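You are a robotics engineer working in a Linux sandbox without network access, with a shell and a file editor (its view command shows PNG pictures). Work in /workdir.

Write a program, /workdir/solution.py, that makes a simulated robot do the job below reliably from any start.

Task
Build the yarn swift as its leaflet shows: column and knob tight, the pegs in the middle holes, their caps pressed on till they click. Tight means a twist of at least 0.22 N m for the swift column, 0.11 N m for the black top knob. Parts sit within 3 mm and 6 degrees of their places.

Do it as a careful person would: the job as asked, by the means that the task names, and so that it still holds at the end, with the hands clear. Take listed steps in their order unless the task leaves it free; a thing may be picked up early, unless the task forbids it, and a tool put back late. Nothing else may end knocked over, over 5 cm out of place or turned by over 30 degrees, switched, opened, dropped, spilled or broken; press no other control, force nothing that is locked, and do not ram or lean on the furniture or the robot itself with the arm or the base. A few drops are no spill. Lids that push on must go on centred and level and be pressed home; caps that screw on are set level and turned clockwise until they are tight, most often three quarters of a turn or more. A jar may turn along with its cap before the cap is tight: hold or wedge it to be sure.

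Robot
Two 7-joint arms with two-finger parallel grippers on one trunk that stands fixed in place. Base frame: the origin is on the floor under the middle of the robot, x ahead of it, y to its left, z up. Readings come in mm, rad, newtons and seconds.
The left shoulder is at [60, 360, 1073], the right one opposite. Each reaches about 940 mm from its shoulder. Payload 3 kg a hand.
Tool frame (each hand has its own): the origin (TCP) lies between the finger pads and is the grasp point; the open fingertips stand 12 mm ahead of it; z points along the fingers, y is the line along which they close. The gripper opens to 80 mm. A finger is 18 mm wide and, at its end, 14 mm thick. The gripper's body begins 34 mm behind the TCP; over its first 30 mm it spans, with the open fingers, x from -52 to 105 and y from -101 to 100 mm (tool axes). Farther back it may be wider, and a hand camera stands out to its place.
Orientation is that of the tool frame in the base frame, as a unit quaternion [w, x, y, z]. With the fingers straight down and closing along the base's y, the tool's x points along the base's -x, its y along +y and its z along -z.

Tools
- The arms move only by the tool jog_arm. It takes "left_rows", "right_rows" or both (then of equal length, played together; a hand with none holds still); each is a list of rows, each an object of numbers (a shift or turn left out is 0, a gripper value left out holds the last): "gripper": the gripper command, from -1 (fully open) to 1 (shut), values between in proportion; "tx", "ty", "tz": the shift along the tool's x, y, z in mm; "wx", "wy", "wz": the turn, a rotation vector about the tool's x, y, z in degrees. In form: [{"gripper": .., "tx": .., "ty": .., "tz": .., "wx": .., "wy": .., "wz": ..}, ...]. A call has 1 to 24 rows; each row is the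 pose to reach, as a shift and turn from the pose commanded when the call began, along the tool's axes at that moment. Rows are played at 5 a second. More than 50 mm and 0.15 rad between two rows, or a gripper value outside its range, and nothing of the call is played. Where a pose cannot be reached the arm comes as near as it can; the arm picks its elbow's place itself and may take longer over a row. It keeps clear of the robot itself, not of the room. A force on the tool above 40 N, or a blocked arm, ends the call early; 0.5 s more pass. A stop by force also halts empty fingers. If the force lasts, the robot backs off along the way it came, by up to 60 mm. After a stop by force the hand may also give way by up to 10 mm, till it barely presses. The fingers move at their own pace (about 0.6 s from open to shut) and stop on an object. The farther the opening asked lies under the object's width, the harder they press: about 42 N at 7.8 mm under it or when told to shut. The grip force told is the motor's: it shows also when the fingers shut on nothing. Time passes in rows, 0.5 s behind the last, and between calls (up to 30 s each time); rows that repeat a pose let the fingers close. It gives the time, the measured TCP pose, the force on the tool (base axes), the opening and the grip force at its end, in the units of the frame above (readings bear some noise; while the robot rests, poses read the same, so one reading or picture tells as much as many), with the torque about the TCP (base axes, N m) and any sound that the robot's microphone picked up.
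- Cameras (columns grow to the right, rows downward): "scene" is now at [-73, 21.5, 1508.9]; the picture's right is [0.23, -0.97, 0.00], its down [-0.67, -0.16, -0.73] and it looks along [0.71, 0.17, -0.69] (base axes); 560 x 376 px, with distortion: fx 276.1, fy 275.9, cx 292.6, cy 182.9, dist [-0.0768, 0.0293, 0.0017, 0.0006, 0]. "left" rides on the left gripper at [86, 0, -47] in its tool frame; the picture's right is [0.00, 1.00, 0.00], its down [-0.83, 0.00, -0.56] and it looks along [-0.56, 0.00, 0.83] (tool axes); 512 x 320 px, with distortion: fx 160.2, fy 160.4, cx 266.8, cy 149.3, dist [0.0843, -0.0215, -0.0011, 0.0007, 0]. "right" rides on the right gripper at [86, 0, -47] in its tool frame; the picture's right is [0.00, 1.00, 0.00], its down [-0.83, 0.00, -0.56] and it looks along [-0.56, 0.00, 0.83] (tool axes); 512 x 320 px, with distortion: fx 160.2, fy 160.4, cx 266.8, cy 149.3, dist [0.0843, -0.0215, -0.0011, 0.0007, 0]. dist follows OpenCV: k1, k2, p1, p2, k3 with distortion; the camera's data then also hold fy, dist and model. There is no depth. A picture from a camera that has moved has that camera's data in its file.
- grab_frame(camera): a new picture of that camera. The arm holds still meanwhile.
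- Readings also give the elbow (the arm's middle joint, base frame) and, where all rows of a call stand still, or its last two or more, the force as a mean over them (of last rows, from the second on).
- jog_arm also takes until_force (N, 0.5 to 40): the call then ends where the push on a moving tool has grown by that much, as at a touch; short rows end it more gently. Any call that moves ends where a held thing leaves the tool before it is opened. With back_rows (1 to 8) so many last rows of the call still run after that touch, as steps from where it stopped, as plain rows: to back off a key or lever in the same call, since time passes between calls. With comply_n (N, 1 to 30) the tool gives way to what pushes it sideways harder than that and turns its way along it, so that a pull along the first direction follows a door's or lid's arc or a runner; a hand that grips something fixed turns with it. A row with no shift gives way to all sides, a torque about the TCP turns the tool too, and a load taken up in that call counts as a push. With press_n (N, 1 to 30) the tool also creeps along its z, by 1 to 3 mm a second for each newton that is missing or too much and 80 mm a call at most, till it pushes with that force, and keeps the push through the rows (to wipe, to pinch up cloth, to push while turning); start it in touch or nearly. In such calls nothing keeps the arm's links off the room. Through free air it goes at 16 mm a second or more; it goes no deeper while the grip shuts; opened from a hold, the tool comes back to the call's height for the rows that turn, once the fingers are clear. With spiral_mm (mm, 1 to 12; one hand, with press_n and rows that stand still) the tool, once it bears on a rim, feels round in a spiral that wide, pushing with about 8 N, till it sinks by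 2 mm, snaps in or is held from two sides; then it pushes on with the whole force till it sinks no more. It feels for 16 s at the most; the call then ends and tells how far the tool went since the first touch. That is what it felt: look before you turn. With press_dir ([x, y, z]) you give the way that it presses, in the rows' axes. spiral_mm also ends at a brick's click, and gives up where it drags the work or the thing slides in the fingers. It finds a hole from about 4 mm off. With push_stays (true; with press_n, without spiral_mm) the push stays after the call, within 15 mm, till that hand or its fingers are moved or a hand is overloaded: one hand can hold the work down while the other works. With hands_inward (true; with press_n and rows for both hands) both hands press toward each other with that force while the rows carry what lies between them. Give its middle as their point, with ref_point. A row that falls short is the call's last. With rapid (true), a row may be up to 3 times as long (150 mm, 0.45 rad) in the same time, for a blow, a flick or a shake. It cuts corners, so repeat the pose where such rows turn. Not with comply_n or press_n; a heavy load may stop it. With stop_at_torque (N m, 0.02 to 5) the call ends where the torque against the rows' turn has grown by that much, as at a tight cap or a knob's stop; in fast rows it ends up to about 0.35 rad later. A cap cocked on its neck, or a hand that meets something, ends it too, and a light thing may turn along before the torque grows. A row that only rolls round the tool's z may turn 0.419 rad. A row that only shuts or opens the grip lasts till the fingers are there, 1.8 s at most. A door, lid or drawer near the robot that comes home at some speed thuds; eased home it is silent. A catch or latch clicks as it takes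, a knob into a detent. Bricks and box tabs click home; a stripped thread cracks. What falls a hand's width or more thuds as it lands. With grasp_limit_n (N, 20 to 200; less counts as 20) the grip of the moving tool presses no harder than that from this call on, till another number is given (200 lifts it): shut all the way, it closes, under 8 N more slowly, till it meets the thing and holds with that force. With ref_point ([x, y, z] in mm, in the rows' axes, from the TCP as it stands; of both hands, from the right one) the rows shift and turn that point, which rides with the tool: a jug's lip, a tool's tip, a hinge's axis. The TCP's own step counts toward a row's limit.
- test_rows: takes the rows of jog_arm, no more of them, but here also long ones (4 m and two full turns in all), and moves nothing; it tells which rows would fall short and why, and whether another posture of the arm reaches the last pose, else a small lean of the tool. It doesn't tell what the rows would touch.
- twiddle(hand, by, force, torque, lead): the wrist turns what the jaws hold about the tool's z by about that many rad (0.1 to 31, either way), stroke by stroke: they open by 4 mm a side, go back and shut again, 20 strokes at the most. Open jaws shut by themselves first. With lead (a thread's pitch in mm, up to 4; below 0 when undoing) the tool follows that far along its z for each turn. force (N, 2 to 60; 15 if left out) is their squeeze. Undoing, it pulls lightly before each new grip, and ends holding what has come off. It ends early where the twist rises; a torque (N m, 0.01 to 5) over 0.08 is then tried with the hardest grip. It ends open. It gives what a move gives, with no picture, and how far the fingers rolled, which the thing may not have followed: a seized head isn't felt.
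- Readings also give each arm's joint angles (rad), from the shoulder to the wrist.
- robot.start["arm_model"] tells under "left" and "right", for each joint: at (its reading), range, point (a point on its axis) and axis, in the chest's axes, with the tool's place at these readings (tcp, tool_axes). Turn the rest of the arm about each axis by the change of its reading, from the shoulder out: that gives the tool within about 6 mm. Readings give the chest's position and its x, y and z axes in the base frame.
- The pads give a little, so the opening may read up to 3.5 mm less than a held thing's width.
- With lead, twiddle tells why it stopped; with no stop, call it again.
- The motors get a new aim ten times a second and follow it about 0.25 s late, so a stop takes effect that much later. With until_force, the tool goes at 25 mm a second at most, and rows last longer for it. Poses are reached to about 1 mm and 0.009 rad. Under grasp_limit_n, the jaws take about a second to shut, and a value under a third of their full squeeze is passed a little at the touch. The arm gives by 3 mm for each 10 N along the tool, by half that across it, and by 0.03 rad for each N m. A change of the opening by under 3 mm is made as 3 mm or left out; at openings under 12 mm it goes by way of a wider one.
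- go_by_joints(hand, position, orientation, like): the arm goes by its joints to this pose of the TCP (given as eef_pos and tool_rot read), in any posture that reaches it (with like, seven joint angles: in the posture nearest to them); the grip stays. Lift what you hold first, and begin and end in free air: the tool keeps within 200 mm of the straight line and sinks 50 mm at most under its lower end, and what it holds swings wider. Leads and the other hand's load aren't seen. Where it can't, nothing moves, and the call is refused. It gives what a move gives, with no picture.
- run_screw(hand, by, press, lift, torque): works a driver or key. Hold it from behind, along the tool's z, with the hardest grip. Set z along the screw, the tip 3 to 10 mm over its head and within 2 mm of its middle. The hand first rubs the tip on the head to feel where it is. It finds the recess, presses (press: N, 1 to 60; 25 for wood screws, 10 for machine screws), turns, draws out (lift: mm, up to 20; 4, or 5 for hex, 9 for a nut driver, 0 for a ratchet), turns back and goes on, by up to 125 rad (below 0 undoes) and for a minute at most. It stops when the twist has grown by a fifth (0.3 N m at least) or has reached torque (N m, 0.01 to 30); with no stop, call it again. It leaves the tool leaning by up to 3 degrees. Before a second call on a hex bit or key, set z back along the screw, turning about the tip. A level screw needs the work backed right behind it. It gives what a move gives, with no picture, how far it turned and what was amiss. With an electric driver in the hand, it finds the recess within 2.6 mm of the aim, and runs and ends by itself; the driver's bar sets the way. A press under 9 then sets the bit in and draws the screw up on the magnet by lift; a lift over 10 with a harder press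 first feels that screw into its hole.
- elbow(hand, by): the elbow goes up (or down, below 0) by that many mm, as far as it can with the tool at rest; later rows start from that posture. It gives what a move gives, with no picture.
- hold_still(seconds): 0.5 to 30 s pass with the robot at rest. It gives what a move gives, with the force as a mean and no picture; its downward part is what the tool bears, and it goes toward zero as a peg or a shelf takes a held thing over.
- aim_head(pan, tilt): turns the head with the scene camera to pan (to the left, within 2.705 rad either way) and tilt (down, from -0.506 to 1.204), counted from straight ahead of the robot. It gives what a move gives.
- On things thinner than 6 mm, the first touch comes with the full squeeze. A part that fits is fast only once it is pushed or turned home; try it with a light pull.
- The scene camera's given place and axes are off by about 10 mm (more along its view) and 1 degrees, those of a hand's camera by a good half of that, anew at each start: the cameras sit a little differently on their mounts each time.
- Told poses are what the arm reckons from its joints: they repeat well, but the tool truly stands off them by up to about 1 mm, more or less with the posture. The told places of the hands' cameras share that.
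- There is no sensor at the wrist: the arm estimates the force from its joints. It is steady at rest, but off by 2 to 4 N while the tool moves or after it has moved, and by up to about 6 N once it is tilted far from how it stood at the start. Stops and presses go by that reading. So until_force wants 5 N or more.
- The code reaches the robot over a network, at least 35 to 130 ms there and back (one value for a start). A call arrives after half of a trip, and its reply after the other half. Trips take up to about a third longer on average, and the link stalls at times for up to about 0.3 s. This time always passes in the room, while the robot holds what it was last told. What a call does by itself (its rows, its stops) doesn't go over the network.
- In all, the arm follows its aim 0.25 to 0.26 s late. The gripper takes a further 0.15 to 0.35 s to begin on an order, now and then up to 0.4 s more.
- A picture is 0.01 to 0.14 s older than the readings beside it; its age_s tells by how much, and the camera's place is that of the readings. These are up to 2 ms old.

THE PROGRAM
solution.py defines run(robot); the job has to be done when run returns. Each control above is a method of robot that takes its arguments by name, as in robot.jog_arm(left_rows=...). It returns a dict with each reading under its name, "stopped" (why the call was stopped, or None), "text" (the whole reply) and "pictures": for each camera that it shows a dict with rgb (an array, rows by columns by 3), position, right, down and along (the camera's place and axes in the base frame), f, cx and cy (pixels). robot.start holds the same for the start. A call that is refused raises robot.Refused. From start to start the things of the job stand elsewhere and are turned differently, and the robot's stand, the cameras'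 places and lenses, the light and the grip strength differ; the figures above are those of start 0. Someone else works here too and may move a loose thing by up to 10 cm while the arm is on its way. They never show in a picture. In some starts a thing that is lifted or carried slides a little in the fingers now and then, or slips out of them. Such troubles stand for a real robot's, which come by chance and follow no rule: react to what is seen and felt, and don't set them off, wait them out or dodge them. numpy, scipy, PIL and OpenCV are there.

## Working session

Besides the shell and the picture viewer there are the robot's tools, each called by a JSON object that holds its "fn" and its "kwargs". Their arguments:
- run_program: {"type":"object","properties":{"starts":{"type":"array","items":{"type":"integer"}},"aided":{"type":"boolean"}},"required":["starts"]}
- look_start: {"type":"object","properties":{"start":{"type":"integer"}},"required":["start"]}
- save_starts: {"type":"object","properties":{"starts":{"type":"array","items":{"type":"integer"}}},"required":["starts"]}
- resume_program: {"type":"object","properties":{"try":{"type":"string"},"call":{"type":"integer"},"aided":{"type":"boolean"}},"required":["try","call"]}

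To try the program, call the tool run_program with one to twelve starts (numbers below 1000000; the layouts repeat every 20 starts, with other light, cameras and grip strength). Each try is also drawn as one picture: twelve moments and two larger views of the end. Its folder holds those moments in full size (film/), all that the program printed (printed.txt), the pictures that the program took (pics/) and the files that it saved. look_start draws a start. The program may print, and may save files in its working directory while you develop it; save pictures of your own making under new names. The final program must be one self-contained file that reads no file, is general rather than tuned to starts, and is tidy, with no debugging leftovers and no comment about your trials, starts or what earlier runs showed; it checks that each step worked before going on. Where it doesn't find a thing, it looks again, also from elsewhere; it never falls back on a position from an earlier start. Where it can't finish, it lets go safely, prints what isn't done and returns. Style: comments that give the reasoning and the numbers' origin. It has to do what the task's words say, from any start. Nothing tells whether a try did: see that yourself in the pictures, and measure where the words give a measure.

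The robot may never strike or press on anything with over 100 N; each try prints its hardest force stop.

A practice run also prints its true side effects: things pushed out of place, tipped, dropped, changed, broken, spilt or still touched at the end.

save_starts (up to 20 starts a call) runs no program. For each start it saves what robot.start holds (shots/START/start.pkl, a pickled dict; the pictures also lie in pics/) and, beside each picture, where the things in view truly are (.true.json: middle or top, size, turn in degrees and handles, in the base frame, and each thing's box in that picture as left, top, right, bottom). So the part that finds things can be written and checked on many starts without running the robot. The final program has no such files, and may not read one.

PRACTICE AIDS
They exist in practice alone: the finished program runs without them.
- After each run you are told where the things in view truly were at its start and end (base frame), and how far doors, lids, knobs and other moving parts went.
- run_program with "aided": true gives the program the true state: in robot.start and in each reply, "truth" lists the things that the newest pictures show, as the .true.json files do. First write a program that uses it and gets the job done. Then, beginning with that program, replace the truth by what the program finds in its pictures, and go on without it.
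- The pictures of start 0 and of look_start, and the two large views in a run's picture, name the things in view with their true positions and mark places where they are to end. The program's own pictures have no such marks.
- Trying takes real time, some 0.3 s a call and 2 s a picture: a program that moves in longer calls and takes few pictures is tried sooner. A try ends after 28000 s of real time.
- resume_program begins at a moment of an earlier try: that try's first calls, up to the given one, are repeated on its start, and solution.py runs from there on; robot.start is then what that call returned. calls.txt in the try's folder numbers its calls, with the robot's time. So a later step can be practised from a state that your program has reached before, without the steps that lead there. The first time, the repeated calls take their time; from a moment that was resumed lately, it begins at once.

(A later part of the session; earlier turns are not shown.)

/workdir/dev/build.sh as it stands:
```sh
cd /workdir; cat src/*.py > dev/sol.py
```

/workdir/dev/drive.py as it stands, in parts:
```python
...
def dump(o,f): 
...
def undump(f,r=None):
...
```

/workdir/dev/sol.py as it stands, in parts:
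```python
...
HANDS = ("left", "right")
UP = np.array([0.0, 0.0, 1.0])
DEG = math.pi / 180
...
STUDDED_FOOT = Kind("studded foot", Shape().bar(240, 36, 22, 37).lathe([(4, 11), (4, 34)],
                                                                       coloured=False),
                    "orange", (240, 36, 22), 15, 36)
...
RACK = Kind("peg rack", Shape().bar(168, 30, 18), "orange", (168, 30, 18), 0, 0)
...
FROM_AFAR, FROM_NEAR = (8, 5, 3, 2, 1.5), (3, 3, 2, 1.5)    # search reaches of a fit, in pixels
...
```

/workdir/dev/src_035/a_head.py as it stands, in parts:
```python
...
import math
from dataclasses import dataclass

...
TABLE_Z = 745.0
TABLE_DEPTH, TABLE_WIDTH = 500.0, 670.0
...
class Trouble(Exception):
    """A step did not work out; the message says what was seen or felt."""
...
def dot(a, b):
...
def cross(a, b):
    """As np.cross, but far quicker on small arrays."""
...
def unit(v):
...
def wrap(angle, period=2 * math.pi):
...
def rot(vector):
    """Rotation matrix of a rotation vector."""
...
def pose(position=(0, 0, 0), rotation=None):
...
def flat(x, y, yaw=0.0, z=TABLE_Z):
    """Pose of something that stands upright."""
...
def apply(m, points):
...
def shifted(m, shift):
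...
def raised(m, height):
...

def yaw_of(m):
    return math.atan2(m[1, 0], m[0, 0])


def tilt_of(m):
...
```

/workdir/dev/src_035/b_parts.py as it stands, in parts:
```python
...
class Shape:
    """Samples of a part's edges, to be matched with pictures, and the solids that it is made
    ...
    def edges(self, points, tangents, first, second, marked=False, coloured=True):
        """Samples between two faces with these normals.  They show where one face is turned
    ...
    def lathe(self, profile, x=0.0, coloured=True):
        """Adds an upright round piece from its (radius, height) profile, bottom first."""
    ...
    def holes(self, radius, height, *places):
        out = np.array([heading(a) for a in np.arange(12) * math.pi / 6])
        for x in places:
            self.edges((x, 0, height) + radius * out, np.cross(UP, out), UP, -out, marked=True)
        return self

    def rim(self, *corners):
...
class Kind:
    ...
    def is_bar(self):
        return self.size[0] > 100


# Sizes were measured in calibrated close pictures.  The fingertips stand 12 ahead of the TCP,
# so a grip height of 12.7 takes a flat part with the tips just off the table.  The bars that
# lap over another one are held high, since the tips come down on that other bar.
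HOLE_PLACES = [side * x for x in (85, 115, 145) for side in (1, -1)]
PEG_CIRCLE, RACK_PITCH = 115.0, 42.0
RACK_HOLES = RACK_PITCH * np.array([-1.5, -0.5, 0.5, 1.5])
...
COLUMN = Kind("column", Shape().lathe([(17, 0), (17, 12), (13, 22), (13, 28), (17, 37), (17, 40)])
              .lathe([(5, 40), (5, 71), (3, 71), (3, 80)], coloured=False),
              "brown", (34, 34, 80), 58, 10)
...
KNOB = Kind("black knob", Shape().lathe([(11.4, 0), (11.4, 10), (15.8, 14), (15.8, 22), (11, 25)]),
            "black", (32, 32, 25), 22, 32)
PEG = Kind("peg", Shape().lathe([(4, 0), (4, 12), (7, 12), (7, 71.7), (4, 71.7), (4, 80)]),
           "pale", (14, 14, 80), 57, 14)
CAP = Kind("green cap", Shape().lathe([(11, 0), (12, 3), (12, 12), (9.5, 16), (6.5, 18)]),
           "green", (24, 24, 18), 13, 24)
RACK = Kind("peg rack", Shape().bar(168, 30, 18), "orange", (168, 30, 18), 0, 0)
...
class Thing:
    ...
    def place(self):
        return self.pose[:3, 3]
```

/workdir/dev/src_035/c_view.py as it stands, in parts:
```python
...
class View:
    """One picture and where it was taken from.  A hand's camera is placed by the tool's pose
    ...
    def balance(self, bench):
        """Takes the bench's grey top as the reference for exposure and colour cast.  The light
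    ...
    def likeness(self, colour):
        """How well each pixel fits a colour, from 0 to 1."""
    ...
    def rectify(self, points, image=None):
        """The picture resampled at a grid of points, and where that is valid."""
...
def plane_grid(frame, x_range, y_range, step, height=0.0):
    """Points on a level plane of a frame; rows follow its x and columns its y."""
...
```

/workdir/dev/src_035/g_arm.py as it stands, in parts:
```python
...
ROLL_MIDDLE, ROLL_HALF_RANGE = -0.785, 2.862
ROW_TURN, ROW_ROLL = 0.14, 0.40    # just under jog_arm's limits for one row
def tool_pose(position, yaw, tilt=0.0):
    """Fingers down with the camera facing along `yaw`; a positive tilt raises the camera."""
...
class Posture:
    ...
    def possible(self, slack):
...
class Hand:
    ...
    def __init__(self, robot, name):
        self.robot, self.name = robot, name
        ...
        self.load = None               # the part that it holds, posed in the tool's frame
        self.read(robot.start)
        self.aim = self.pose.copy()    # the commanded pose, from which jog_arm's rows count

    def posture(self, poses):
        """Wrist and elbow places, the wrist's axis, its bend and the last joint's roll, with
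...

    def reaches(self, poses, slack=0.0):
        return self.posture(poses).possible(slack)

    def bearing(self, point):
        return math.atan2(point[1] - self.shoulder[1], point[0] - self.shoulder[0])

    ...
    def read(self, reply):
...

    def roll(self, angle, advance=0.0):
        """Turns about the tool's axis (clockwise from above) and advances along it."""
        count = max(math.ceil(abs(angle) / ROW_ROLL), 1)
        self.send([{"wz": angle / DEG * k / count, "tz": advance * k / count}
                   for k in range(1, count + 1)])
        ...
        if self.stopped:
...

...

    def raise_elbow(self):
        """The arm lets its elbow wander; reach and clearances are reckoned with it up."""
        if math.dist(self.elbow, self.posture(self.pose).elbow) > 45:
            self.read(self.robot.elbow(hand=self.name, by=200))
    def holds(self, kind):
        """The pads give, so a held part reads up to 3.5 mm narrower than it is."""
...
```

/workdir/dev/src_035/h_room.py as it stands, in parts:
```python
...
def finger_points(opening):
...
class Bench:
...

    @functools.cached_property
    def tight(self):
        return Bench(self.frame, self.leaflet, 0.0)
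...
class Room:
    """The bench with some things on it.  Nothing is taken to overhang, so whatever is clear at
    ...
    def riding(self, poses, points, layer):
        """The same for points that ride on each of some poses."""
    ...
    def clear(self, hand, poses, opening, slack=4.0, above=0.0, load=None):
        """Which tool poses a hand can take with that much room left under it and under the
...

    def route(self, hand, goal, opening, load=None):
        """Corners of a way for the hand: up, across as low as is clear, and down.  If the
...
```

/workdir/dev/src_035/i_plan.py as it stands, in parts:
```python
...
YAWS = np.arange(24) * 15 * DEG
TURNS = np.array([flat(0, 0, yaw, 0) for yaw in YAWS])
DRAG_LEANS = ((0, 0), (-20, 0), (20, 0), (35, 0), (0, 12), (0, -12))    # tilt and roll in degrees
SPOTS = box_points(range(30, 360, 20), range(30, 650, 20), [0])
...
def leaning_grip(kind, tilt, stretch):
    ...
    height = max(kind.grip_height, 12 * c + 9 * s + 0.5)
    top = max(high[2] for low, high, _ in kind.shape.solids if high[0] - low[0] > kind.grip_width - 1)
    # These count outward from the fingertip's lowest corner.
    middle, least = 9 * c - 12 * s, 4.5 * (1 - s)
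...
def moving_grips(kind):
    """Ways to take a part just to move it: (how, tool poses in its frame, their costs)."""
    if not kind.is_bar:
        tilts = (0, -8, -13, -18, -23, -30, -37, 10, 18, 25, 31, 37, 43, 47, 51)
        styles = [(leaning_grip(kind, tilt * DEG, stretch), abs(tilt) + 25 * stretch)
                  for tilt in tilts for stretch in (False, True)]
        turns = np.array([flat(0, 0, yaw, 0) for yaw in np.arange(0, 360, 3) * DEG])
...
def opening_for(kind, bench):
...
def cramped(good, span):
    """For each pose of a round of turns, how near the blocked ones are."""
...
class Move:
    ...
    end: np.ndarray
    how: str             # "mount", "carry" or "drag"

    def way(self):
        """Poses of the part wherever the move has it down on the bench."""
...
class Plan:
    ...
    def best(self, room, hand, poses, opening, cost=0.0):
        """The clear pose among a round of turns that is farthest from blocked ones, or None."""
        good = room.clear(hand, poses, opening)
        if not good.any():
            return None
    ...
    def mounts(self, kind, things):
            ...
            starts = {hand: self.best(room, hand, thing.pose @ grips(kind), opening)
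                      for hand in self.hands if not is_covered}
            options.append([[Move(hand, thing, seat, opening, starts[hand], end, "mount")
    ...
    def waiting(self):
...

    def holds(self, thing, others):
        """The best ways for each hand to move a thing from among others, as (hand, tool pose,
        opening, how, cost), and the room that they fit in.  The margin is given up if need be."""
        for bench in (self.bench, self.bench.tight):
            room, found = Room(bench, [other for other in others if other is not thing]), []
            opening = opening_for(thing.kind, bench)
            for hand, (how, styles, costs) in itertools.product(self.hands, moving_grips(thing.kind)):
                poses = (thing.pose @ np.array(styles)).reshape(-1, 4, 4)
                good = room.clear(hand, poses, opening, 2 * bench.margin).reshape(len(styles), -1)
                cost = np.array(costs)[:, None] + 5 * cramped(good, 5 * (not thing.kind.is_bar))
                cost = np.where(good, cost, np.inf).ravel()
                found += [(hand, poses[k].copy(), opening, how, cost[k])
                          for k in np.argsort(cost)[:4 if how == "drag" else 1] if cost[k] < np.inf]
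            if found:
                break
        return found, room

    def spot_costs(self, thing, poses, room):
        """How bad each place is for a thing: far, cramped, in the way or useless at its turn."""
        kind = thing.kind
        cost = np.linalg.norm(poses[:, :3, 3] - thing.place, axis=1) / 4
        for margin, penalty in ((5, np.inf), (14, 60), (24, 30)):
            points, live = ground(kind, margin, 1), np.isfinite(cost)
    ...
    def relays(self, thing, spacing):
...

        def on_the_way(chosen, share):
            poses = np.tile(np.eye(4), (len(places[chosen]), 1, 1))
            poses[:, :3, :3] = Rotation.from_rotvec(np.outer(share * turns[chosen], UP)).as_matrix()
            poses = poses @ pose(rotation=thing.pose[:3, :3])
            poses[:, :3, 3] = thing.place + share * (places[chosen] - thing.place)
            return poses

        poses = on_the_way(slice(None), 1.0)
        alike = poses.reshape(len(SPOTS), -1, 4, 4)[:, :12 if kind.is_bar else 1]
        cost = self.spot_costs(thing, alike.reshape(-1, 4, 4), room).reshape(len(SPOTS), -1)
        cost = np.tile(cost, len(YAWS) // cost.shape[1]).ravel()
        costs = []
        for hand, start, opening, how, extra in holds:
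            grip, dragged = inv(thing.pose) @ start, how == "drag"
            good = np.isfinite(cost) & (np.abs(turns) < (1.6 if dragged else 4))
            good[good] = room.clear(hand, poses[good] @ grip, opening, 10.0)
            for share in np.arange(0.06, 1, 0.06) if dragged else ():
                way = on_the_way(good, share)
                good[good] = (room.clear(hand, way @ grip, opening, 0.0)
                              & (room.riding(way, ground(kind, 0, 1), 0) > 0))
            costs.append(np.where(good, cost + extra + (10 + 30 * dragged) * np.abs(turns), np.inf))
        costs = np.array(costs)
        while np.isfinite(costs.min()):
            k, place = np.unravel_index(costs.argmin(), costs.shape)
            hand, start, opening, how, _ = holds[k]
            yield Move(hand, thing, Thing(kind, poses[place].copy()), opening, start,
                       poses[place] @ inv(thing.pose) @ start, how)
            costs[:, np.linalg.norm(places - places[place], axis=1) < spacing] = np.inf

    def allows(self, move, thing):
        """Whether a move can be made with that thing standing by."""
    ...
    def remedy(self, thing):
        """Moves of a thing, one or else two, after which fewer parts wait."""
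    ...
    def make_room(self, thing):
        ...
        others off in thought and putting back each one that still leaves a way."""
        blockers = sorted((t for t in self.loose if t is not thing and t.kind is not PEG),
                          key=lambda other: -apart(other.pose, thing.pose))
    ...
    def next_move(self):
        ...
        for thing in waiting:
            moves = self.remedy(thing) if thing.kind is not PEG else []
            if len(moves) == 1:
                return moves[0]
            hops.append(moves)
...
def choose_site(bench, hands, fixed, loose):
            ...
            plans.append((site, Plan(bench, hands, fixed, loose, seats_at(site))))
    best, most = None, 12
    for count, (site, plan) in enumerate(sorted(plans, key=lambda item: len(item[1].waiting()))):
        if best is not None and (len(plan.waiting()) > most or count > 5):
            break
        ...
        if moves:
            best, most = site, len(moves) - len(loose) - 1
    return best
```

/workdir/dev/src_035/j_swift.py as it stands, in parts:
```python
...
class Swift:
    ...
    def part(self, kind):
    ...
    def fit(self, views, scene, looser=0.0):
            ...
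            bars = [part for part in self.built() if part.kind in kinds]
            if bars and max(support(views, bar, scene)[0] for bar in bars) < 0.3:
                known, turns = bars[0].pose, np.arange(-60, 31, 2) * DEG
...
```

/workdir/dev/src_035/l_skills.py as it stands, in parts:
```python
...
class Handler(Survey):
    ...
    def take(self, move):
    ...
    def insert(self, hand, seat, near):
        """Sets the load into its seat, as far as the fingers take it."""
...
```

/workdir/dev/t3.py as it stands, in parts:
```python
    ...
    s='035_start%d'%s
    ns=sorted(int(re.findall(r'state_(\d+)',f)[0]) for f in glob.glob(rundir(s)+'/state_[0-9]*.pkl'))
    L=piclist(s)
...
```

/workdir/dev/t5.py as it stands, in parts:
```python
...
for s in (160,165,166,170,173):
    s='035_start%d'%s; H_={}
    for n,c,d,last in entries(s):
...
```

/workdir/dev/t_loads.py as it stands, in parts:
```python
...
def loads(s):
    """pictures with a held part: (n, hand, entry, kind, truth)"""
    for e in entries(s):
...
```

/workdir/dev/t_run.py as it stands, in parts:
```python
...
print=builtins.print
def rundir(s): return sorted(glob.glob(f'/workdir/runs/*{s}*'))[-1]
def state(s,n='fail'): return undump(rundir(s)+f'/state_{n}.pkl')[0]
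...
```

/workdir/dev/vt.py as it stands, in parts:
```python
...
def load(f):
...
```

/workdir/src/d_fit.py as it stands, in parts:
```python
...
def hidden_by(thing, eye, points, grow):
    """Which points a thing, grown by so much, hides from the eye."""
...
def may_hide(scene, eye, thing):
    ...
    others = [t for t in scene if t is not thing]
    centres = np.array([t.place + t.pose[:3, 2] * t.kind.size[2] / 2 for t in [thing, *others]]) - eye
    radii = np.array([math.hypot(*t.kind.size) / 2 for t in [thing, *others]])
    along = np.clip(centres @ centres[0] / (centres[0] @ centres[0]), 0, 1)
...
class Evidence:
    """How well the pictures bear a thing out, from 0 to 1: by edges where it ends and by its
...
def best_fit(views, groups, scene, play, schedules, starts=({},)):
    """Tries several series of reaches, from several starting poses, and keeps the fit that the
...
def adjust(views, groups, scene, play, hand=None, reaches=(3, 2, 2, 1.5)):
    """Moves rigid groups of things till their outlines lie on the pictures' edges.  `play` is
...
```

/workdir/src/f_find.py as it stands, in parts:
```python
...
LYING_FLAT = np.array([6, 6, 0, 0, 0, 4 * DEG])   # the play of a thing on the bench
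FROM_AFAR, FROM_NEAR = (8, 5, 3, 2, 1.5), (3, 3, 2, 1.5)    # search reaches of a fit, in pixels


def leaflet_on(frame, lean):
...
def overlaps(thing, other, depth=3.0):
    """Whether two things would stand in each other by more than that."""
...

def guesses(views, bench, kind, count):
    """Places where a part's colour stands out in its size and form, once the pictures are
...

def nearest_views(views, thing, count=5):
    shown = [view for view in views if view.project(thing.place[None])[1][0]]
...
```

```bash
cd /workdir; sed -i 's/support(views, bar, scene)\[0\]/Evidence(views, bar, scene).score/' src/j_swift.py; sh dev/build.sh; cd dev; cat > t6.py <<'E'
from t_loads import *
import re
D=[]
for s in (160,164,165,166,167,170,173):
    s='035_start%d'%s
    ns=sorted(int(re.findall(r'state_(\d+)',f)[0]) for f in glob.glob(rundir(s)+'/state_[0-9]*.pkl'))
    for n,h,e,k,t in loads(s):
        if t['tilt']>8: continue
        B=state(s,max(m for m in ns if m<n)); h.mount=B.hands[HANDS.index(h.name)].mount
        v=View(e[2]['pictures'][h.name],h).balance(B.bench)
        sc=[B.bench.leaflet]+[x for x in B.things if x.kind is RACK or x in B.swift.parts]
        v.likeness(k.colour); v.tones=None; v.rgb=v.rgb.astype(np.uint8); v.colours={k.colour:v.colours[k.colour].astype(np.float16)}
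        D.append((s,n,v,k,t,sc))
dump(D,'loads.pkl'); print(len(D))
E
OMP_NUM_THREADS=1 python t6.py; cat > t7.py <<'E'
from t_run import *
D=undump('loads.pkl')
rng=np.random.default_rng(1)
def fitA(v,k,sc):
    best_fit([v],[[Thing(k,v.tool,False),*v.load]],sc,np.array([3,.3,.15,.2*DEG,.5*DEG,.5*DEG*k.is_bar]),(FROM_NEAR,FROM_AFAR))
def mk(px,pz,pt,slides,scheds):
    def f(v,k,sc):
        t=v.load[0]
        best_fit([v],[[Thing(k,v.tool,False),t]],sc,np.array([px,.3,pz,.2*DEG,pt*DEG,.5*DEG*k.is_bar]),scheds,[{t:raised(t.pose,-d)} for d in slides])
    return f
S={'A':fitA,'B':mk(2,.3,.7,(0,2,4,6,8),(FROM_NEAR,)),'C':mk(1,.6,1,(0,2.5,5,7.5),(FROM_NEAR,)),'D':mk(2,.15,.5,(0,1.5,3,4.5,6,7.5),((4,3,2,1.5),))}
R={}
for s,n,v,k,t,sc in D:
    v.rgb=v.rgb.astype(np.float32); v.colours={c:x.astype(np.float32) for c,x in v.colours.items()}
    yaw=t['yaw']*DEG; true=flat(*t['centre'][:2],yaw,t['centre'][2]-t['size'][2]/2 if not t['tilt'] else t['centre'][2]-(17 if k is STUDDED_FOOT else k.size[2]/2))
    xd=unit(v.tool[:3,0]*(1,1,0))
    for slide in (0,rng.uniform(2,7)):
        prior=shifted(true,rng.normal(0,.8)*xd+slide*UP); q=inv(v.tool)@prior; q[1,3]=0; prior=v.tool@q
        for name,f in S.items():
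            v.load=[Thing(k,prior.copy())]; f(v,k,sc); d=apply(v.load[0].pose,(0,0,k.size[2]/2))-apply(true,(0,0,k.size[2]/2))
            R.setdefault((name,slide>0,'bar' if k.is_bar else k.name),[]).append((d@xd,d[2]))
    v.rgb=v.colours=None
for key in sorted(R,key=lambda k:k[::-1]):
    A=np.array(R[key]); print(*key,len(A),'x %.1f±%.1f max %.1f'%(A[:,0].mean(),A[:,0].std(),abs(A[:,0]).max()),' z %.1f±%.1f max %.1f'%(A[:,1].mean(),A[:,1].std(),abs(A[:,1]).max()))
E
time OMP_NUM_THREADS=1 python t7.py
```

```text
213
A False bar 58 x -0.0±0.7 max 2.1  z 0.1±0.1 max 0.4
B False bar 58 x 0.1±0.8 max 2.3  z 0.3±0.3 max 0.9
C False bar 58 x 0.2±0.7 max 2.2  z 0.4±0.4 max 1.5
D False bar 58 x -0.1±0.7 max 1.6  z 0.1±0.1 max 0.3
A True bar 58 x 0.4±2.7 max 8.4  z 4.3±1.3 max 6.9
B True bar 58 x 0.2±0.8 max 2.8  z 0.5±0.5 max 1.6
C True bar 58 x 0.1±0.6 max 2.3  z 0.5±0.5 max 1.7
D True bar 58 x 0.2±0.9 max 3.0  z 0.6±0.8 max 4.3
A False black knob 17 x 0.3±0.4 max 1.1  z -0.0±0.2 max 0.7
B False black knob 17 x 0.2±0.5 max 1.4  z 0.0±0.4 max 1.5
C False black knob 17 x 1.1±0.6 max 1.8  z 1.1±0.5 max 2.0
D False black knob 17 x -0.2±1.0 max 2.9  z -0.2±0.6 max 1.9
A True black knob 17 x 4.1±3.0 max 9.1  z 4.7±1.6 max 8.1
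B True black knob 17 x 2.3±1.4 max 3.7  z 1.9±1.2 max 3.5
C True black knob 17 x 1.9±1.3 max 3.9  z 1.6±1.3 max 3.3
D True black knob 17 x 2.7±0.9 max 3.7  z 2.0±0.9 max 3.5
A False brass washer 18 x -0.2±0.8 max 1.3  z 0.0±0.0 max 0.1
B False brass washer 18 x -0.1±0.7 max 1.2  z 0.1±0.0 max 0.1
C False brass washer 18 x 0.0±0.7 max 1.3  z 0.1±0.1 max 0.4
D False brass washer 18 x -0.2±0.7 max 1.3  z 0.0±0.0 max 0.1
A True brass washer 18 x 3.3±2.2 max 7.9  z 4.7±1.4 max 7.1
B True brass washer 18 x 0.5±0.9 max 2.5  z 0.5±0.7 max 1.6
C True brass washer 18 x 0.5±0.9 max 2.2  z 0.5±0.7 max 2.2
D True brass washer 18 x 0.7±0.9 max 2.3  z 0.6±0.7 max 2.3
A False column 15 x 0.4±0.6 max 1.5  z 0.0±0.1 max 0.2
B False column 15 x 0.3±0.5 max 1.2  z -0.2±0.7 max 1.9
C False column 15 x 0.3±0.6 max 1.0  z -0.3±0.9 max 2.5
D False column 15 x 0.2±0.6 max 1.3  z -0.3±0.6 max 1.5
A True column 15 x 3.2±1.3 max 4.7  z 4.7±1.5 max 6.8
B True column 15 x 0.6±1.0 max 3.3  z 0.1±1.3 max 3.0
C True column 15 x 0.5±1.0 max 2.8  z 0.2±1.8 max 4.6
D True column 15 x 0.6±1.4 max 4.7  z 0.1±1.4 max 3.9
A False green cap 46 x 0.4±0.7 max 1.9  z 0.0±0.3 max 1.8
B False green cap 46 x 0.4±0.7 max 1.9  z 0.1±0.4 max 1.4
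C False green cap 46 x 0.7±0.6 max 2.0  z 0.4±0.4 max 1.1
D False green cap 46 x 0.3±0.7 max 1.9  z 0.0±0.3 max 1.6
A True green cap 46 x 5.1±3.5 max 11.5  z 4.0±1.4 max 6.9
B True green cap 46 x 1.8±1.3 max 4.5  z 1.1±1.0 max 3.2
C True green cap 46 x 1.3±1.0 max 3.2  z 0.9±0.8 max 2.4
D True green cap 46 x 2.2±1.2 max 4.7  z 1.3±0.9 max 3.4
A False peg 45 x -0.3±0.6 max 2.0  z 0.0±0.1 max 0.2
B False peg 45 x -0.5±1.0 max 3.0  z -0.5±1.2 max 4.1
C False peg 45 x -0.3±0.8 max 2.9  z -0.6±1.3 max 3.3
D False peg 45 x -0.3±1.6 max 5.5  z -0.6±1.1 max 3.1
A True peg 45 x 3.3±1.5 max 6.7  z 4.5±1.6 max 6.8
B True peg 45 x 0.5±2.2 max 4.9  z 0.5±3.0 max 6.8
C True peg 45 x -0.1±1.5 max 3.5  z -0.0±2.7 max 7.0
D True peg 45 x 1.0±2.4 max 5.2  z 1.3±3.1 max 6.8
A False white ring 14 x -0.1±0.8 max 1.6  z 0.0±0.0 max 0.1
B False white ring 14 x -0.0±0.7 max 1.4  z 0.1±0.1 max 0.3
C False white ring 14 x 0.1±0.6 max 0.9  z 0.2±0.3 max 0.7
D False white ring 14 x -0.1±0.8 max 1.6  z 0.0±0.0 max 0.1
A True white ring 14 x 3.8±2.4 max 8.2  z 3.8±1.6 max 6.7
B True white ring 14 x 0.7±0.8 max 2.1  z 0.6±0.4 max 1.2
C True white ring 14 x 0.9±0.8 max 2.3  z 0.7±0.9 max 2.2
D True white ring 14 x 0.7±0.9 max 2.1  z 0.6±0.8 max 2.1
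real	1m25.695s
user	1m25.475s
sys	0m0.200s
```

```bash
cd /workdir/dev; OMP_NUM_THREADS=1 python t_loads.py 035_start16{0,4,5,6,7,9} 035_start17{0,3} 031_start154 | cut -c1-700
```

```text
035_start160 gf 33.1 |colc#47(1,-2,t1)|knob#62(3,0,t0)|capg#91(-1,3,t0)|capg#110(-3,2,t1)|capg#144(-3,1,t0)|foos#161.|fooc#188..|colc#214..|rinw#340..|armp#361..|armd#394..|wasb#419..|knob#439..|pegp#606..|pegp#627..|pegp#648..(-2,-0,t1)|pegp#683..|pegp#702..|capg#722..|capg#754..|capg#784...|capg#820..|capg#851..
035_start164 gf 25.2 |armp#63.|wasb#98(5,1,t0)|capg#113(-0,2,t0)|foos#128.|fooc#143..|colc#169..|rinw#262..|armp#312..|armd#334(-0,4,t0)
035_start165 gf 25.6 |wasb#63(6,-0,t1)|knob#79(3,-2,t1)|capg#95(-6,4,t0)|foos#114.|fooc#131..|colc#159..|rinw#250..|armp#271..|armd#307..|wasb#333..|knob#354..|pegp#447..|pegp#467..|pegp#490(-0,2,t1).|pegp#511..|capg#531..|capg#561..|capg#592..|capg#626...|capg#661..|capg#694..|capg#727.
035_start166 gf 39.9 |wasb#65(5,1,t0)|knob#80.|capg#117.|capg#133.|foos#149.|fooc#176..|colc#203..|rinw#303..|armp#324(1,3,t0)(1,3,t1)(1,3,t2)(1,4,t1)(1,3,t2)(1,3,t2)(1,4,t2)(1,3,t1)(1,4,t2)|armp#403..|armd#425..|wasb#450..|knob#469..|capg#617(1,2,t0)|pegp#632..|pegp#651(-1,0,t2)(-1,0,t2)|pegp#670..|pegp#689..|capg#708(-2,-0,t0).|capg#740..|capg#770..|capg#801(-2,0,t0).
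035_start167 gf 38.1 |wasb#52(3,0,t0)|knob#137(-1,6,t0)|capg#154.|foos#170.|fooc#185..|colc#211..|rinw#316..|armp#337..|armd#373..|wasb#398..|knob#418..
035_start169 gf 28.2 |rinw#51(1,2,t0)|capg#90(1,7,t0)|capg#107.|capg#124.|foos#143.|fooc#186..|colc#212..|rinw#314..|armp#336..|armd#368..|wasb#393..|knob#414..
035_start170 gf 26.0 |wasb#51(4,0,t0)|knob#67(2,-1,t0)|capg#136(5,-0,t180)|foos#153.|fooc#181..|colc#209..|rinw#337..|armp#358..|armd#391..|wasb#417..|knob#437..|pegp#549......|pegp#589..|pegp#630..|pegp#652..|capg#672(-1,3,t0)(-0,3,t0)|capg#702(-1,-0,t55)
035_start173 gf 29.2 |wasb#74(6,0,t0)|capg#90.|capg#105.|foos#165.|fooc#180..|colc#207..|rinw#315..|armp#337..|armd#372..|wasb#397..|knob#417..|pegp#604..|pegp#625..|pegp#645..Traceback (most recent call last):
  File "/workdir/dev/t_loads.py", line 14, in <module>
    for n,h,e,k,t in loads(s):
                     ~~~~~^^^
  File "/workdir/dev/t_loads.py", line 4, in loads
    for e in entries(s):
             ~~~~~~~^^^
  File "/workdir/dev/t_run.py", line 7, in entries
    f=open(rundir(s)+'/log.pkl','rb')
FileNotFoundError: [Errno 2] No such file or directory: '/workdir/runs/031_start154/log.pkl'
```

```bash
cd /workdir/dev; python - <<'E'
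s=open('t7.py').read()
a=s.index("S={"); b=s.index("R={}")
s=s[:a]+'''def mk2(px,pz,slides,thr,last):
    def f(v,k,sc):
        t=v.load[0]; g=[[Thing(k,v.tool,False),t]]; known=t.pose
        best_fit([v],g,sc,np.array([px,.3,pz,.2*DEG,.3*DEG,.5*DEG*k.is_bar]),((3,2,1.5),),[{t:raised(t.pose,-d)} for d in slides])
        if known[2,3]-t.place[2]<thr: t.pose=known
        g[0][0].pose=v.tool
        adjust([v],g,sc,np.array([last,.3,.15,.2*DEG,.5*DEG,.5*DEG*k.is_bar]),reaches=FROM_NEAR)
    return f
S={'E':mk2(.15,1,(0,2,4,6),1.5,1),'F':mk2(.3,.5,(0,1.5,3,4.5,6),1.3,1)}
'''+s[b:]
s=s.replace('rng.normal(0,.8)','rng.normal(0,.5)').replace('rng.uniform(2,7)','rng.uniform(2,5)')
open('t7.py','w').write(s)
E
time OMP_NUM_THREADS=1 python t7.py
```

```text
E False bar 58 x 0.0±0.6 max 1.4  z 0.1±0.2 max 1.6
F False bar 58 x 0.0±0.6 max 1.4  z 0.1±0.2 max 1.5
E True bar 58 x 0.1±0.6 max 1.9  z 0.7±0.8 max 3.5
F True bar 58 x 0.1±0.6 max 2.5  z 0.6±0.7 max 2.7
E False black knob 17 x 0.2±0.4 max 0.9  z -0.0±0.1 max 0.6
F False black knob 17 x 0.2±0.4 max 0.9  z -0.0±0.1 max 0.6
E True black knob 17 x 0.4±0.7 max 1.3  z 0.4±0.8 max 1.6
F True black knob 17 x 0.7±0.9 max 2.4  z 0.7±1.1 max 2.2
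E False brass washer 18 x -0.2±0.7 max 1.2  z 0.0±0.0 max 0.2
F False brass washer 18 x -0.2±0.7 max 1.2  z 0.0±0.0 max 0.2
E True brass washer 18 x 0.2±0.6 max 2.2  z 0.4±0.9 max 2.8
F True brass washer 18 x 0.3±0.6 max 2.2  z 0.4±0.7 max 2.3
E False column 15 x 0.2±0.4 max 1.2  z -0.3±0.6 max 2.1
F False column 15 x 0.2±0.5 max 1.2  z -0.2±0.6 max 1.9
E True column 15 x 0.3±0.6 max 2.0  z 0.0±1.2 max 2.5
F True column 15 x 0.2±0.3 max 0.7  z -0.2±0.9 max 2.4
E False green cap 46 x 0.3±0.6 max 1.7  z 0.0±0.2 max 1.1
F False green cap 46 x 0.3±0.6 max 1.7  z 0.0±0.2 max 1.1
E True green cap 46 x 0.7±0.8 max 3.6  z 0.3±0.8 max 2.7
F True green cap 46 x 0.7±0.9 max 3.6  z 0.4±1.0 max 3.2
E False peg 45 x -0.3±0.6 max 1.8  z -0.1±0.5 max 2.6
F False peg 45 x -0.3±0.6 max 1.8  z -0.1±0.6 max 2.7
E True peg 45 x -0.0±0.6 max 1.9  z 0.0±1.0 max 2.0
F True peg 45 x -0.1±0.7 max 1.9  z -0.1±1.1 max 2.5
E False white ring 14 x -0.1±0.8 max 1.5  z 0.0±0.0 max 0.1
F False white ring 14 x -0.1±0.8 max 1.5  z 0.0±0.0 max 0.1
E True white ring 14 x 0.0±0.5 max 1.0  z 0.1±0.7 max 1.2
F True white ring 14 x 0.4±0.7 max 1.8  z 0.4±0.9 max 2.6
real	0m44.147s
user	0m43.870s
sys	0m0.252s
```

```bash
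cd /workdir
python - <<'E'
def sub(p,*pairs):
    s=open(p).read()
    for a,b in zip(pairs[::2],pairs[1::2]):
        assert s.count(a)==1,(p,a,s.count(a))
        s=s.replace(a,b)
    open(p,'w').write(s)
open('dev/ed.py','w').write('''def sub(p,*pairs):
    p='/workdir/src/'+p; s=open(p).read()
    for a,b in zip(pairs[::2],pairs[1::2]):
        assert s.count(a)==1,(p,a,s.count(a))
        s=s.replace(a,b)
    open(p,'w').write(s)
def between(p,start,end,new):
    p='/workdir/src/'+p; s=open(p).read(); a=s.index(start); b=s.index(end,a+1) if end else len(s)
    open(p,'w').write(s[:a]+new+s[b:])
''')
import sys; sys.path.insert(0,'dev')
from ed import *
sub('a_head.py','return math.atan2(m[1, 0], m[0, 0])','return math.atan2(-m[0, 1], m[1, 1])',
'''def yaw_of(m):''','''def swung(m, centre, angle):
    """A pose after a turn about the vertical through a point."""
    return pose(centre, rot(UP * angle)) @ pose(-centre) @ m


def yaw_of(m):''')
sub('b_parts.py','''        for x in places:
            self.edges((x, 0, height) + radius * out, np.cross(UP, out), UP, -out, marked=True)
''','''        for x in places:
            self.edges((x, 0, height) + radius * out, np.cross(UP, out), UP if height else -UP,
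                       -out, marked=True)
''','''        return self.size[0] > 100
''','''        return self.size[0] > 100

    @property
    def band(self):
        """From which height to which the fingers close on a round part."""
        return next((low[2], high[2]) for low, high, _ in self.shape.solids
                    if abs(high[0] - low[0] - self.grip_width) < 0.5)
''','''CAP = Kind("green cap", Shape().lathe([(11, 0), (12, 3), (12, 12), (9.5, 16), (6.5, 18)]),
           "green", (24, 24, 18), 13, 24)''','''CAP = Kind("green cap", Shape().lathe([(11, 0), (12, 3), (12, 12), (9.5, 16), (6.5, 18)])
           .holes(4.1, 0, 0), "green", (24, 24, 18), 13, 24)''',
'''        return self.pose[:3, 3]
''','''        return self.pose[:3, 3]

    @property
    def middle(self):
        return apply(self.pose, (0, 0, self.kind.size[2] / 2))

    @property
    def racked(self):
        return self.kind is PEG and 3 < self.place[2] - TABLE_Z < 9 and tilt_of(self.pose) < 0.3

    @property
    def fallen(self):
        """Whether a loose part lies otherwise than upright on the bench or in the rack."""
        return not self.racked and (tilt_of(self.pose) > 2 * DEG or self.place[2] > TABLE_Z + 2)
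''')
sub('d_fit.py','''    centres = np.array([t.place + t.pose[:3, 2] * t.kind.size[2] / 2 for t in [thing, *others]]) - eye
''','''    centres = np.array([t.middle for t in [thing, *others]]) - eye
''')
between('f_find.py','def guesses(','def nearest_views','''def colour_map(views, bench, colour, levels, known=()):
    """The mean likeness to a colour in the pictures, flattened onto planes at these heights.
    Known things of that colour are left out."""
    total = cover = 0.0
    for level, view in itertools.product(levels, views):
        grid = plane_grid(bench.frame, (-MAP_EDGE, TABLE_DEPTH + 10),
                          (-MAP_EDGE, TABLE_WIDTH + MAP_EDGE), MAP_STEP, level)
        eye = view.camera[:3, 3]
        image, valid = view.rectify(grid, view.likeness(colour))
        valid[valid] = ~hidden_by(bench.leaflet, eye, grid[valid], 2.0)
        for thing in known:
            if thing.kind.colour == colour:
                lit = valid & (image > 0)
                image[lit] *= ~hidden_by(thing, eye, 2 * grid[lit] - eye, 2.0)
        weight = valid / dot(grid - eye, grid - eye)[..., 0]
        total, cover = total + weight * image, cover + weight
    return (total / (cover + 1e-6)).astype(np.float32)


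def patches(mean, bench, length, width, count):
    """Poses on the bench where a colour map shows a patch of that size, the clearest first."""
    span = math.ceil((length / 2 + 12) / MAP_STEP)
    x, y = np.mgrid[-span:span + 1, -span:span + 1] * MAP_STEP
    yaws = np.arange(0, 180, 3) * DEG if length > width else [0.0]
    scores = []
    for yaw in yaws:
        c, s = math.cos(yaw), math.sin(yaw)
        beyond = (np.maximum(np.abs(c * x + s * y) - length / 2, np.abs(c * y - s * x) - width / 2)
                  if length > width else np.hypot(x, y) - width / 2)
        inner, outer = beyond < -1, (beyond > 2) & (beyond < 11)
        scores.append(cv2.filter2D(mean, -1, inner / inner.sum() - outer / outer.sum()))
    score, yaw = np.max(scores, 0), np.take(yaws, np.argmax(scores, 0))
    score[:, int((TABLE_WIDTH + 12 + MAP_EDGE) / MAP_STEP):] = 0    # the neighbour's table
    peaks = np.argwhere((score == cv2.dilate(score, np.ones((9, 9)))) & (score > 0.04))
    return [bench.frame @ flat(*(MAP_STEP * np.array(peak) - MAP_EDGE), yaw[peak], 0)
            for peak in sorted(map(tuple, peaks), key=lambda peak: -score[peak])[:count]]


def guesses(views, bench, kind, count):
    """Places where a standing part's colour shows in its size and form."""
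    levels = {COLUMN: (8, 22, 36), PEG: (35, 55, 75)}.get(kind, [0.8 * kind.size[2]])
    found = []
    for m in patches(colour_map(views, bench, kind.colour, levels), bench, *kind.size[:2], 200):
        guess = Thing(kind, m)
        if len(found) < count and not any(overlaps(guess, other, 6.0) for other in found):
            found.append(guess)
    return found


''')
sub('f_find.py','''FROM_AFAR, FROM_NEAR = (8, 5, 3, 2, 1.5), (3, 3, 2, 1.5)    # search reaches of a fit, in pixels
''','''FROM_AFAR, FROM_NEAR = (8, 5, 3, 2, 1.5), (3, 3, 2, 1.5)    # search reaches of a fit, in pixels
MAP_STEP, MAP_EDGE = 3.0, 30.0
''')
open('src/f_find.py','a').write('''

def level_frame(thing, height):
    """A level frame on the point of a thing's axis at that height."""
    return flat(*apply(thing.pose, (0, 0, height))[:2], yaw_of(thing.pose), thing.place[2])


def nudge(views, thing, scene, play=LYING_FLAT, schedules=(FROM_NEAR,)):
    """Fits a thing that can only have shifted and turned on what it lies on."""
    pivot = Thing(thing.kind, level_frame(thing, thing.kind.size[2] / 2), False)
    best_fit(views, [[pivot, thing]], scene, play, schedules)


def resting(kind, lean):
    """Pose of a part that leans so far, with its middle over the origin and touching the floor."""
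    m = pose(rotation=rot((0, lean, 0)))
    middle, lowest = Thing(kind, m).middle, apply(m, kind.shape.points)[:, 2].min()
    return shifted(m, (-middle[0], 0, -lowest * (lean != 0)))


def fallen_guesses(views, bench, kind, scene):
    """Poses in which a dropped part may lie: on the bench, on a bar or on the swift's arms."""
    length, width, height = kind.size
    found = []
    for floor, count in ((0, 4), (22, 2), (88, 2)):
        def places(level, *size):
            mean = colour_map(views, bench, kind.colour, [floor + level], scene)
            return [raised(m, floor) for m in patches(mean, bench, *size, count)]

        if kind is PEG:
            found += [m @ flat(0, 0, yaw, 0) @ resting(kind, math.pi / 2)
                      for m in places(10, height, width) for yaw in (0, math.pi)]
            found += places(40, width, width)[:2 * (floor == 0)]
            continue
        for m in places(min(0.8 * height, 25), length, width):
            found.append(m)
            if kind in (CAP, KNOB):
                found.append(m @ resting(kind, math.pi))
            if kind in (CAP, KNOB, COLUMN):
                # The column is found by its wooden end, 20 off its middle.
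                side = shifted(resting(kind, math.pi / 2), (20 * (kind is COLUMN), 0, 0))
                found += [m @ flat(0, 0, yaw * DEG, 0) @ side for yaw in range(0, 360, 45)]
    return found


def find_fallen(views, bench, kind, scene, seats):
    """The likeliest pose of a part that may lie anyhow, and the evidence for it.  It may also
    have dropped onto one of its seats."""
    def fit(thing, play, reaches):
        near = nearest_views(views, thing)
        pivot = Thing(kind, flat(*thing.middle[:2], yaw_of(thing.pose), thing.middle[2]), False)
        adjust(near, [[pivot, thing]], scene, play, reaches=reaches)
        twin = any(other.kind is kind and math.dist(other.middle, thing.middle) < 11
                   for other in scene)
        evidence = Evidence(near, thing, scene)
        return (evidence.score + 0.5 * evidence.edges) * (not twin), thing, evidence

    loose = np.array([6, 6, 3, 2 * DEG, 6 * DEG, 4 * DEG if kind.is_bar else 15 * DEG])
    rated = [fit(Thing(kind, m), loose, FROM_AFAR)
             for m in seats + fallen_guesses(views, bench, kind, scene)]
    rated = [fit(thing, 2 * loose, FROM_AFAR[1:])
             for _, thing, _ in sorted(rated, key=lambda item: -item[0])[:6]]
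    return max(rated, key=lambda item: item[0], default=(0, None, None))[1:]


def tidy_pose(thing):
    """Rounds a fitted pose off to the plain way of lying that it is near to, if any."""
    kind, middle, lean, axis = thing.kind, thing.middle, tilt_of(thing.pose), thing.pose[:3, 2]
    yaw = yaw_of(thing.pose) if kind.is_bar else math.atan2(axis[1], axis[0])
    for plain, near in ((0, 2.5 if kind.is_bar else 14), (90, 7), (180, 20)):
        if abs(lean - plain * DEG) < near * DEG:
            lean = plain * DEG
    if lean == 0 or not kind.is_bar:
        m = flat(*middle[:2], yaw) @ resting(kind, lean)
        height = middle[2] - Thing(kind, m).middle[2]
        floor = min((0, 18, 20, 22, 88), key=lambda floor: abs(floor - height))
        thing.pose = raised(m, floor if abs(floor - height) < 3 else height)
''')
sub('g_arm.py','''        self.read(robot.start)
''','''        self.mishaps = []              # the tool's poses in moves that went wrong
        self.read(robot.start)
''','''    def bearing(self''','''    def suits(self, poses):
        """Which poses are fit to be planned: the last joint of a leaning hand winds on as it is
        lifted, and a pose that went wrong twice is not tried again."""
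        good = np.abs(self.posture(raised(poses, 170)).roll) < ROLL_HALF_RANGE - 0.22
        near = [(np.linalg.norm(poses[:, :3, 3] - m[:3, 3], axis=1) < 8)
                & (np.einsum("nij,ij->n", poses[:, :3, :3], m[:3, :3]) > 2.9) for m in self.mishaps]
        return good & (sum(near) < 2)

    def bearing(self''',
'''    def reaches(self, poses, slack=0.0):
        return self.posture(poses).possible(slack)

''','',
'''    def roll(self, angle, advance=0.0):
        """Turns about the tool's axis (clockwise from above) and advances along it."""
        count = max(math.ceil(abs(angle) / ROW_ROLL), 1)
''','''    def roll(self, angle, advance=0.0, step=ROW_ROLL):
        """Turns about the tool's axis (clockwise from above) and advances along it."""
        count = max(math.ceil(abs(angle) / step), 1)
''','''    def raise_elbow(self''','''    def mean_twist(self, step, count):
        """Rolls on by steps and averages the torque: each move leaves its reading off anew, by
        about 0.1 N m."""
        twists = []
        for _ in range(count):
            self.roll(step)
            twists.append(self.twist)
        return float(np.mean(twists))

    def raise_elbow(self''','self.posture(self.pose).elbow) > 45','self.posture(self.pose).elbow) > 55')
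sub('h_room.py','''    def route(self''','''    def usable(self, hand, poses, opening, slack=4.0):
        """Which poses are clear and also fit to be planned."""
        good = self.clear(hand, poses, opening, slack)
        good[good] = hand.suits(poses[good])
        return good

    def route(self''')

# ---- planner
sub('i_plan.py','''    top = max(high[2] for low, high, _ in kind.shape.solids if high[0] - low[0] > kind.grip_width - 1)
''','''    top = kind.band[1]
''','''        tilts = (0, -8, -13, -18, -23, -30, -37, 10, 18, 25, 31, 37, 43, 47, 51)
''','','for tilt in tilts for','for tilt in TILTS for',
'''DRAG_LEANS =''','''TILTS = (0, -8, -13, -18, -23, -30, -37, 10, 18, 25, 31, 37, 43, 47, 51)    # degrees
DRAG_LEANS =''',
'''@functools.cache
def ground(''','''def rescuing_grips(thing):
    """Ways to take a fallen part: tool poses in its frame, their costs, and the part's poses over
    its new place when it is let go."""
    kind, lean = thing.kind, tilt_of(thing.pose)
    if kind.is_bar:
        # Up to 80 off its middle, the pads still hold a bar against its own weight.
        places = list(itertools.product(range(-80, 81, 10), (13, 19, 24), (0, -15, 15, 30)))
        return ([TURNS[::12] @ tool_pose((x, 0, z), 0, tilt * DEG) for x, z, tilt in places],
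                [abs(x) + z + abs(tilt) for x, z, tilt in places], [np.eye(4)] * len(places))
    if lean < 45 * DEG:
        _, styles, costs = moving_grips(kind)[0]
        return styles, costs, [np.eye(4)] * len(costs)
    # A tumbled part is taken with the hand tilted one way and let go with it tilted the other.
    # That stands a tall part up.  Close to the bench the hand has only some 60 degrees of tilt;
    # a low part rights itself from there, or drops on its side if it was upside down.
    waist = pose((0, 0, np.clip(kind.grip_height, kind.band[0] + 4, kind.band[1] - 4)))
    height, found = (resting(kind, lean) @ waist)[2, 3], []
    for tilt, turn in itertools.product(np.multiply(TILTS, DEG),
                                        range(24) if lean == math.pi else (0, 12)):
        corner = np.array([-9 * np.sign(tilt), 0, 12])    # the fingertip's lowest one
        share = max(1 + (height - 1) / apply(tool_pose((0, 0, 0), 0, tilt), corner)[2], 0)
        inner = wrap(tilt + (lean if turn == 12 else -lean))
        grip = waist @ tool_pose((0, 0, 0), YAWS[turn], inner) @ pose(-share * corner)
        last = np.clip(inner, *np.multiply((-45, 80) if kind.size[2] > 50 else (-15, 47), DEG))
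        release = resting(kind, last - inner) @ flat(0, 0, -YAWS[turn], 0)
        tips = apply(release @ grip, finger_points(kind.grip_width))[:, 2].min()
        found.append((grip[None], 3 * abs(last - inner) / DEG + abs(tilt) / DEG,
                      raised(release, max(1 - tips, 0))))
    return zip(*found)


@functools.cache
def ground(''',
'''    how: str             # "mount", "carry" or "drag"
''','''    how: str             # "mount", "carry" or "drag"
    release: np.ndarray = field(default_factory=lambda: np.eye(4))    # the part over its target
''',
'''        good = room.clear(hand, poses, opening)
        if not good.any():''','''        good = room.usable(hand, poses, opening)
        if not good.any():''',
'for hand in self.hands if not is_covered}','for hand in self.hands if not (is_covered or thing.fallen)}')
sub('a_head.py','import dataclass','import dataclass, field')
between('i_plan.py','    def holds(self, thing, others)','    def spot_costs','''    def holds(self, thing, others):
        """The best ways for each hand to move a thing from among others, as (cost, move without
        its end), and the room that they fit in.  The margin is given up if need be."""
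        ways = ([("carry", *rescuing_grips(thing))] if thing.fallen else
                [(*way, [np.eye(4)] * len(way[1])) for way in moving_grips(thing.kind)])
        for bench in (self.bench, self.bench.tight):
            room, found = Room(bench, [other for other in others if other is not thing]), []
            opening = opening_for(thing.kind, bench)
            for hand, (how, styles, costs, releases) in itertools.product(self.hands, ways):
                poses = (thing.pose @ np.array(styles)).reshape(-1, 4, 4)
                good = room.usable(hand, poses, opening, 2 * bench.margin).reshape(len(styles), -1)
                cost = np.array(costs)[:, None] + 5 * cramped(good, 5 * (not thing.kind.is_bar))
                cost = np.where(good, cost, np.inf).ravel()
                for k in np.argsort(cost)[:4 if how == "drag" or thing.fallen else 1]:
                    if cost[k] < np.inf:
                        found.append((cost[k], Move(hand, thing, None, opening, poses[k].copy(),
                                                    None, how, releases[k // good.shape[1]])))
            if found:
                break
        return found, room

''')
between('i_plan.py','        def on_the_way(chosen','    def allows','''        def on_the_way(chosen, share):
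            poses = np.tile(np.eye(4), (len(places[chosen]), 1, 1))
            yaws = yaw_of(thing.pose) + share * turns[chosen]
            poses[:, :3, :3] = Rotation.from_rotvec(np.outer(yaws, UP)).as_matrix()
            poses[:, :3, 3] = thing.place + share * (places[chosen] - thing.place)
            return poses

        poses = on_the_way(slice(None), 1.0)
        alike = poses.reshape(len(SPOTS), -1, 4, 4)[:, :12 if kind.is_bar else 1]
        cost = self.spot_costs(thing, alike.reshape(-1, 4, 4), room).reshape(len(SPOTS), -1)
        cost = np.tile(cost, len(YAWS) // cost.shape[1]).ravel()
        costs, held = [], [move.release @ inv(thing.pose) @ move.start for _, move in holds]
        for (extra, move), grip in zip(holds, held):
            hand, dragged = move.hand, move.how == "drag"
            good = np.isfinite(cost) & (np.abs(turns) < (1.6 if dragged else 4))
            good[good] = room.usable(hand, poses[good] @ grip, move.opening, 10.0)
            for share in np.arange(0.06, 1, 0.06) if dragged else ():
                way = on_the_way(good, share)
                good[good] = (room.clear(hand, way @ grip, move.opening, 0.0)
                              & (room.riding(way, ground(kind, 0, 1), 0) > 0))
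            costs.append(np.where(good, cost + extra + (10 + 30 * dragged) * np.abs(turns), np.inf))
        costs = np.array(costs)
        while np.isfinite(costs.min()):
            k, place = np.unravel_index(costs.argmin(), costs.shape)
            yield replace(holds[k][1], target=Thing(kind, poses[place].copy()),
                          end=poses[place] @ held[k])
            costs[:, np.linalg.norm(places - places[place], axis=1) < spacing] = np.inf

''')
sub('a_head.py','import dataclass, field','import dataclass, field, replace')
sub('i_plan.py','if t is not thing and t.kind is not PEG),','if t is not thing and not t.racked),',
'''            moves = self.remedy(thing) if thing.kind is not PEG else []
            if len(moves) == 1:
''','''            moves = [] if thing.racked else self.remedy(thing)
            if len(moves) == 1 or moves and thing.fallen:
''','''    best, most = None, 12
    for count, (site, plan) in enumerate(sorted(plans, key=lambda item: len(item[1].waiting()))):
''','''    if not plans:
        raise Trouble("there is no place to build within reach of the pegs")
    plans.sort(key=lambda item: len(item[1].waiting()))
    best, most = None, 12
    for count, (site, plan) in enumerate(plans):
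''','''            best, most = site, len(moves) - len(loose) - 1
    return best''','''            best, most = site, len(moves) - len(loose) - 1
    return plans[0][0] if best is None else best''')
E
grep -n "reaches(" src/*.py
```

```text
(no output)
```

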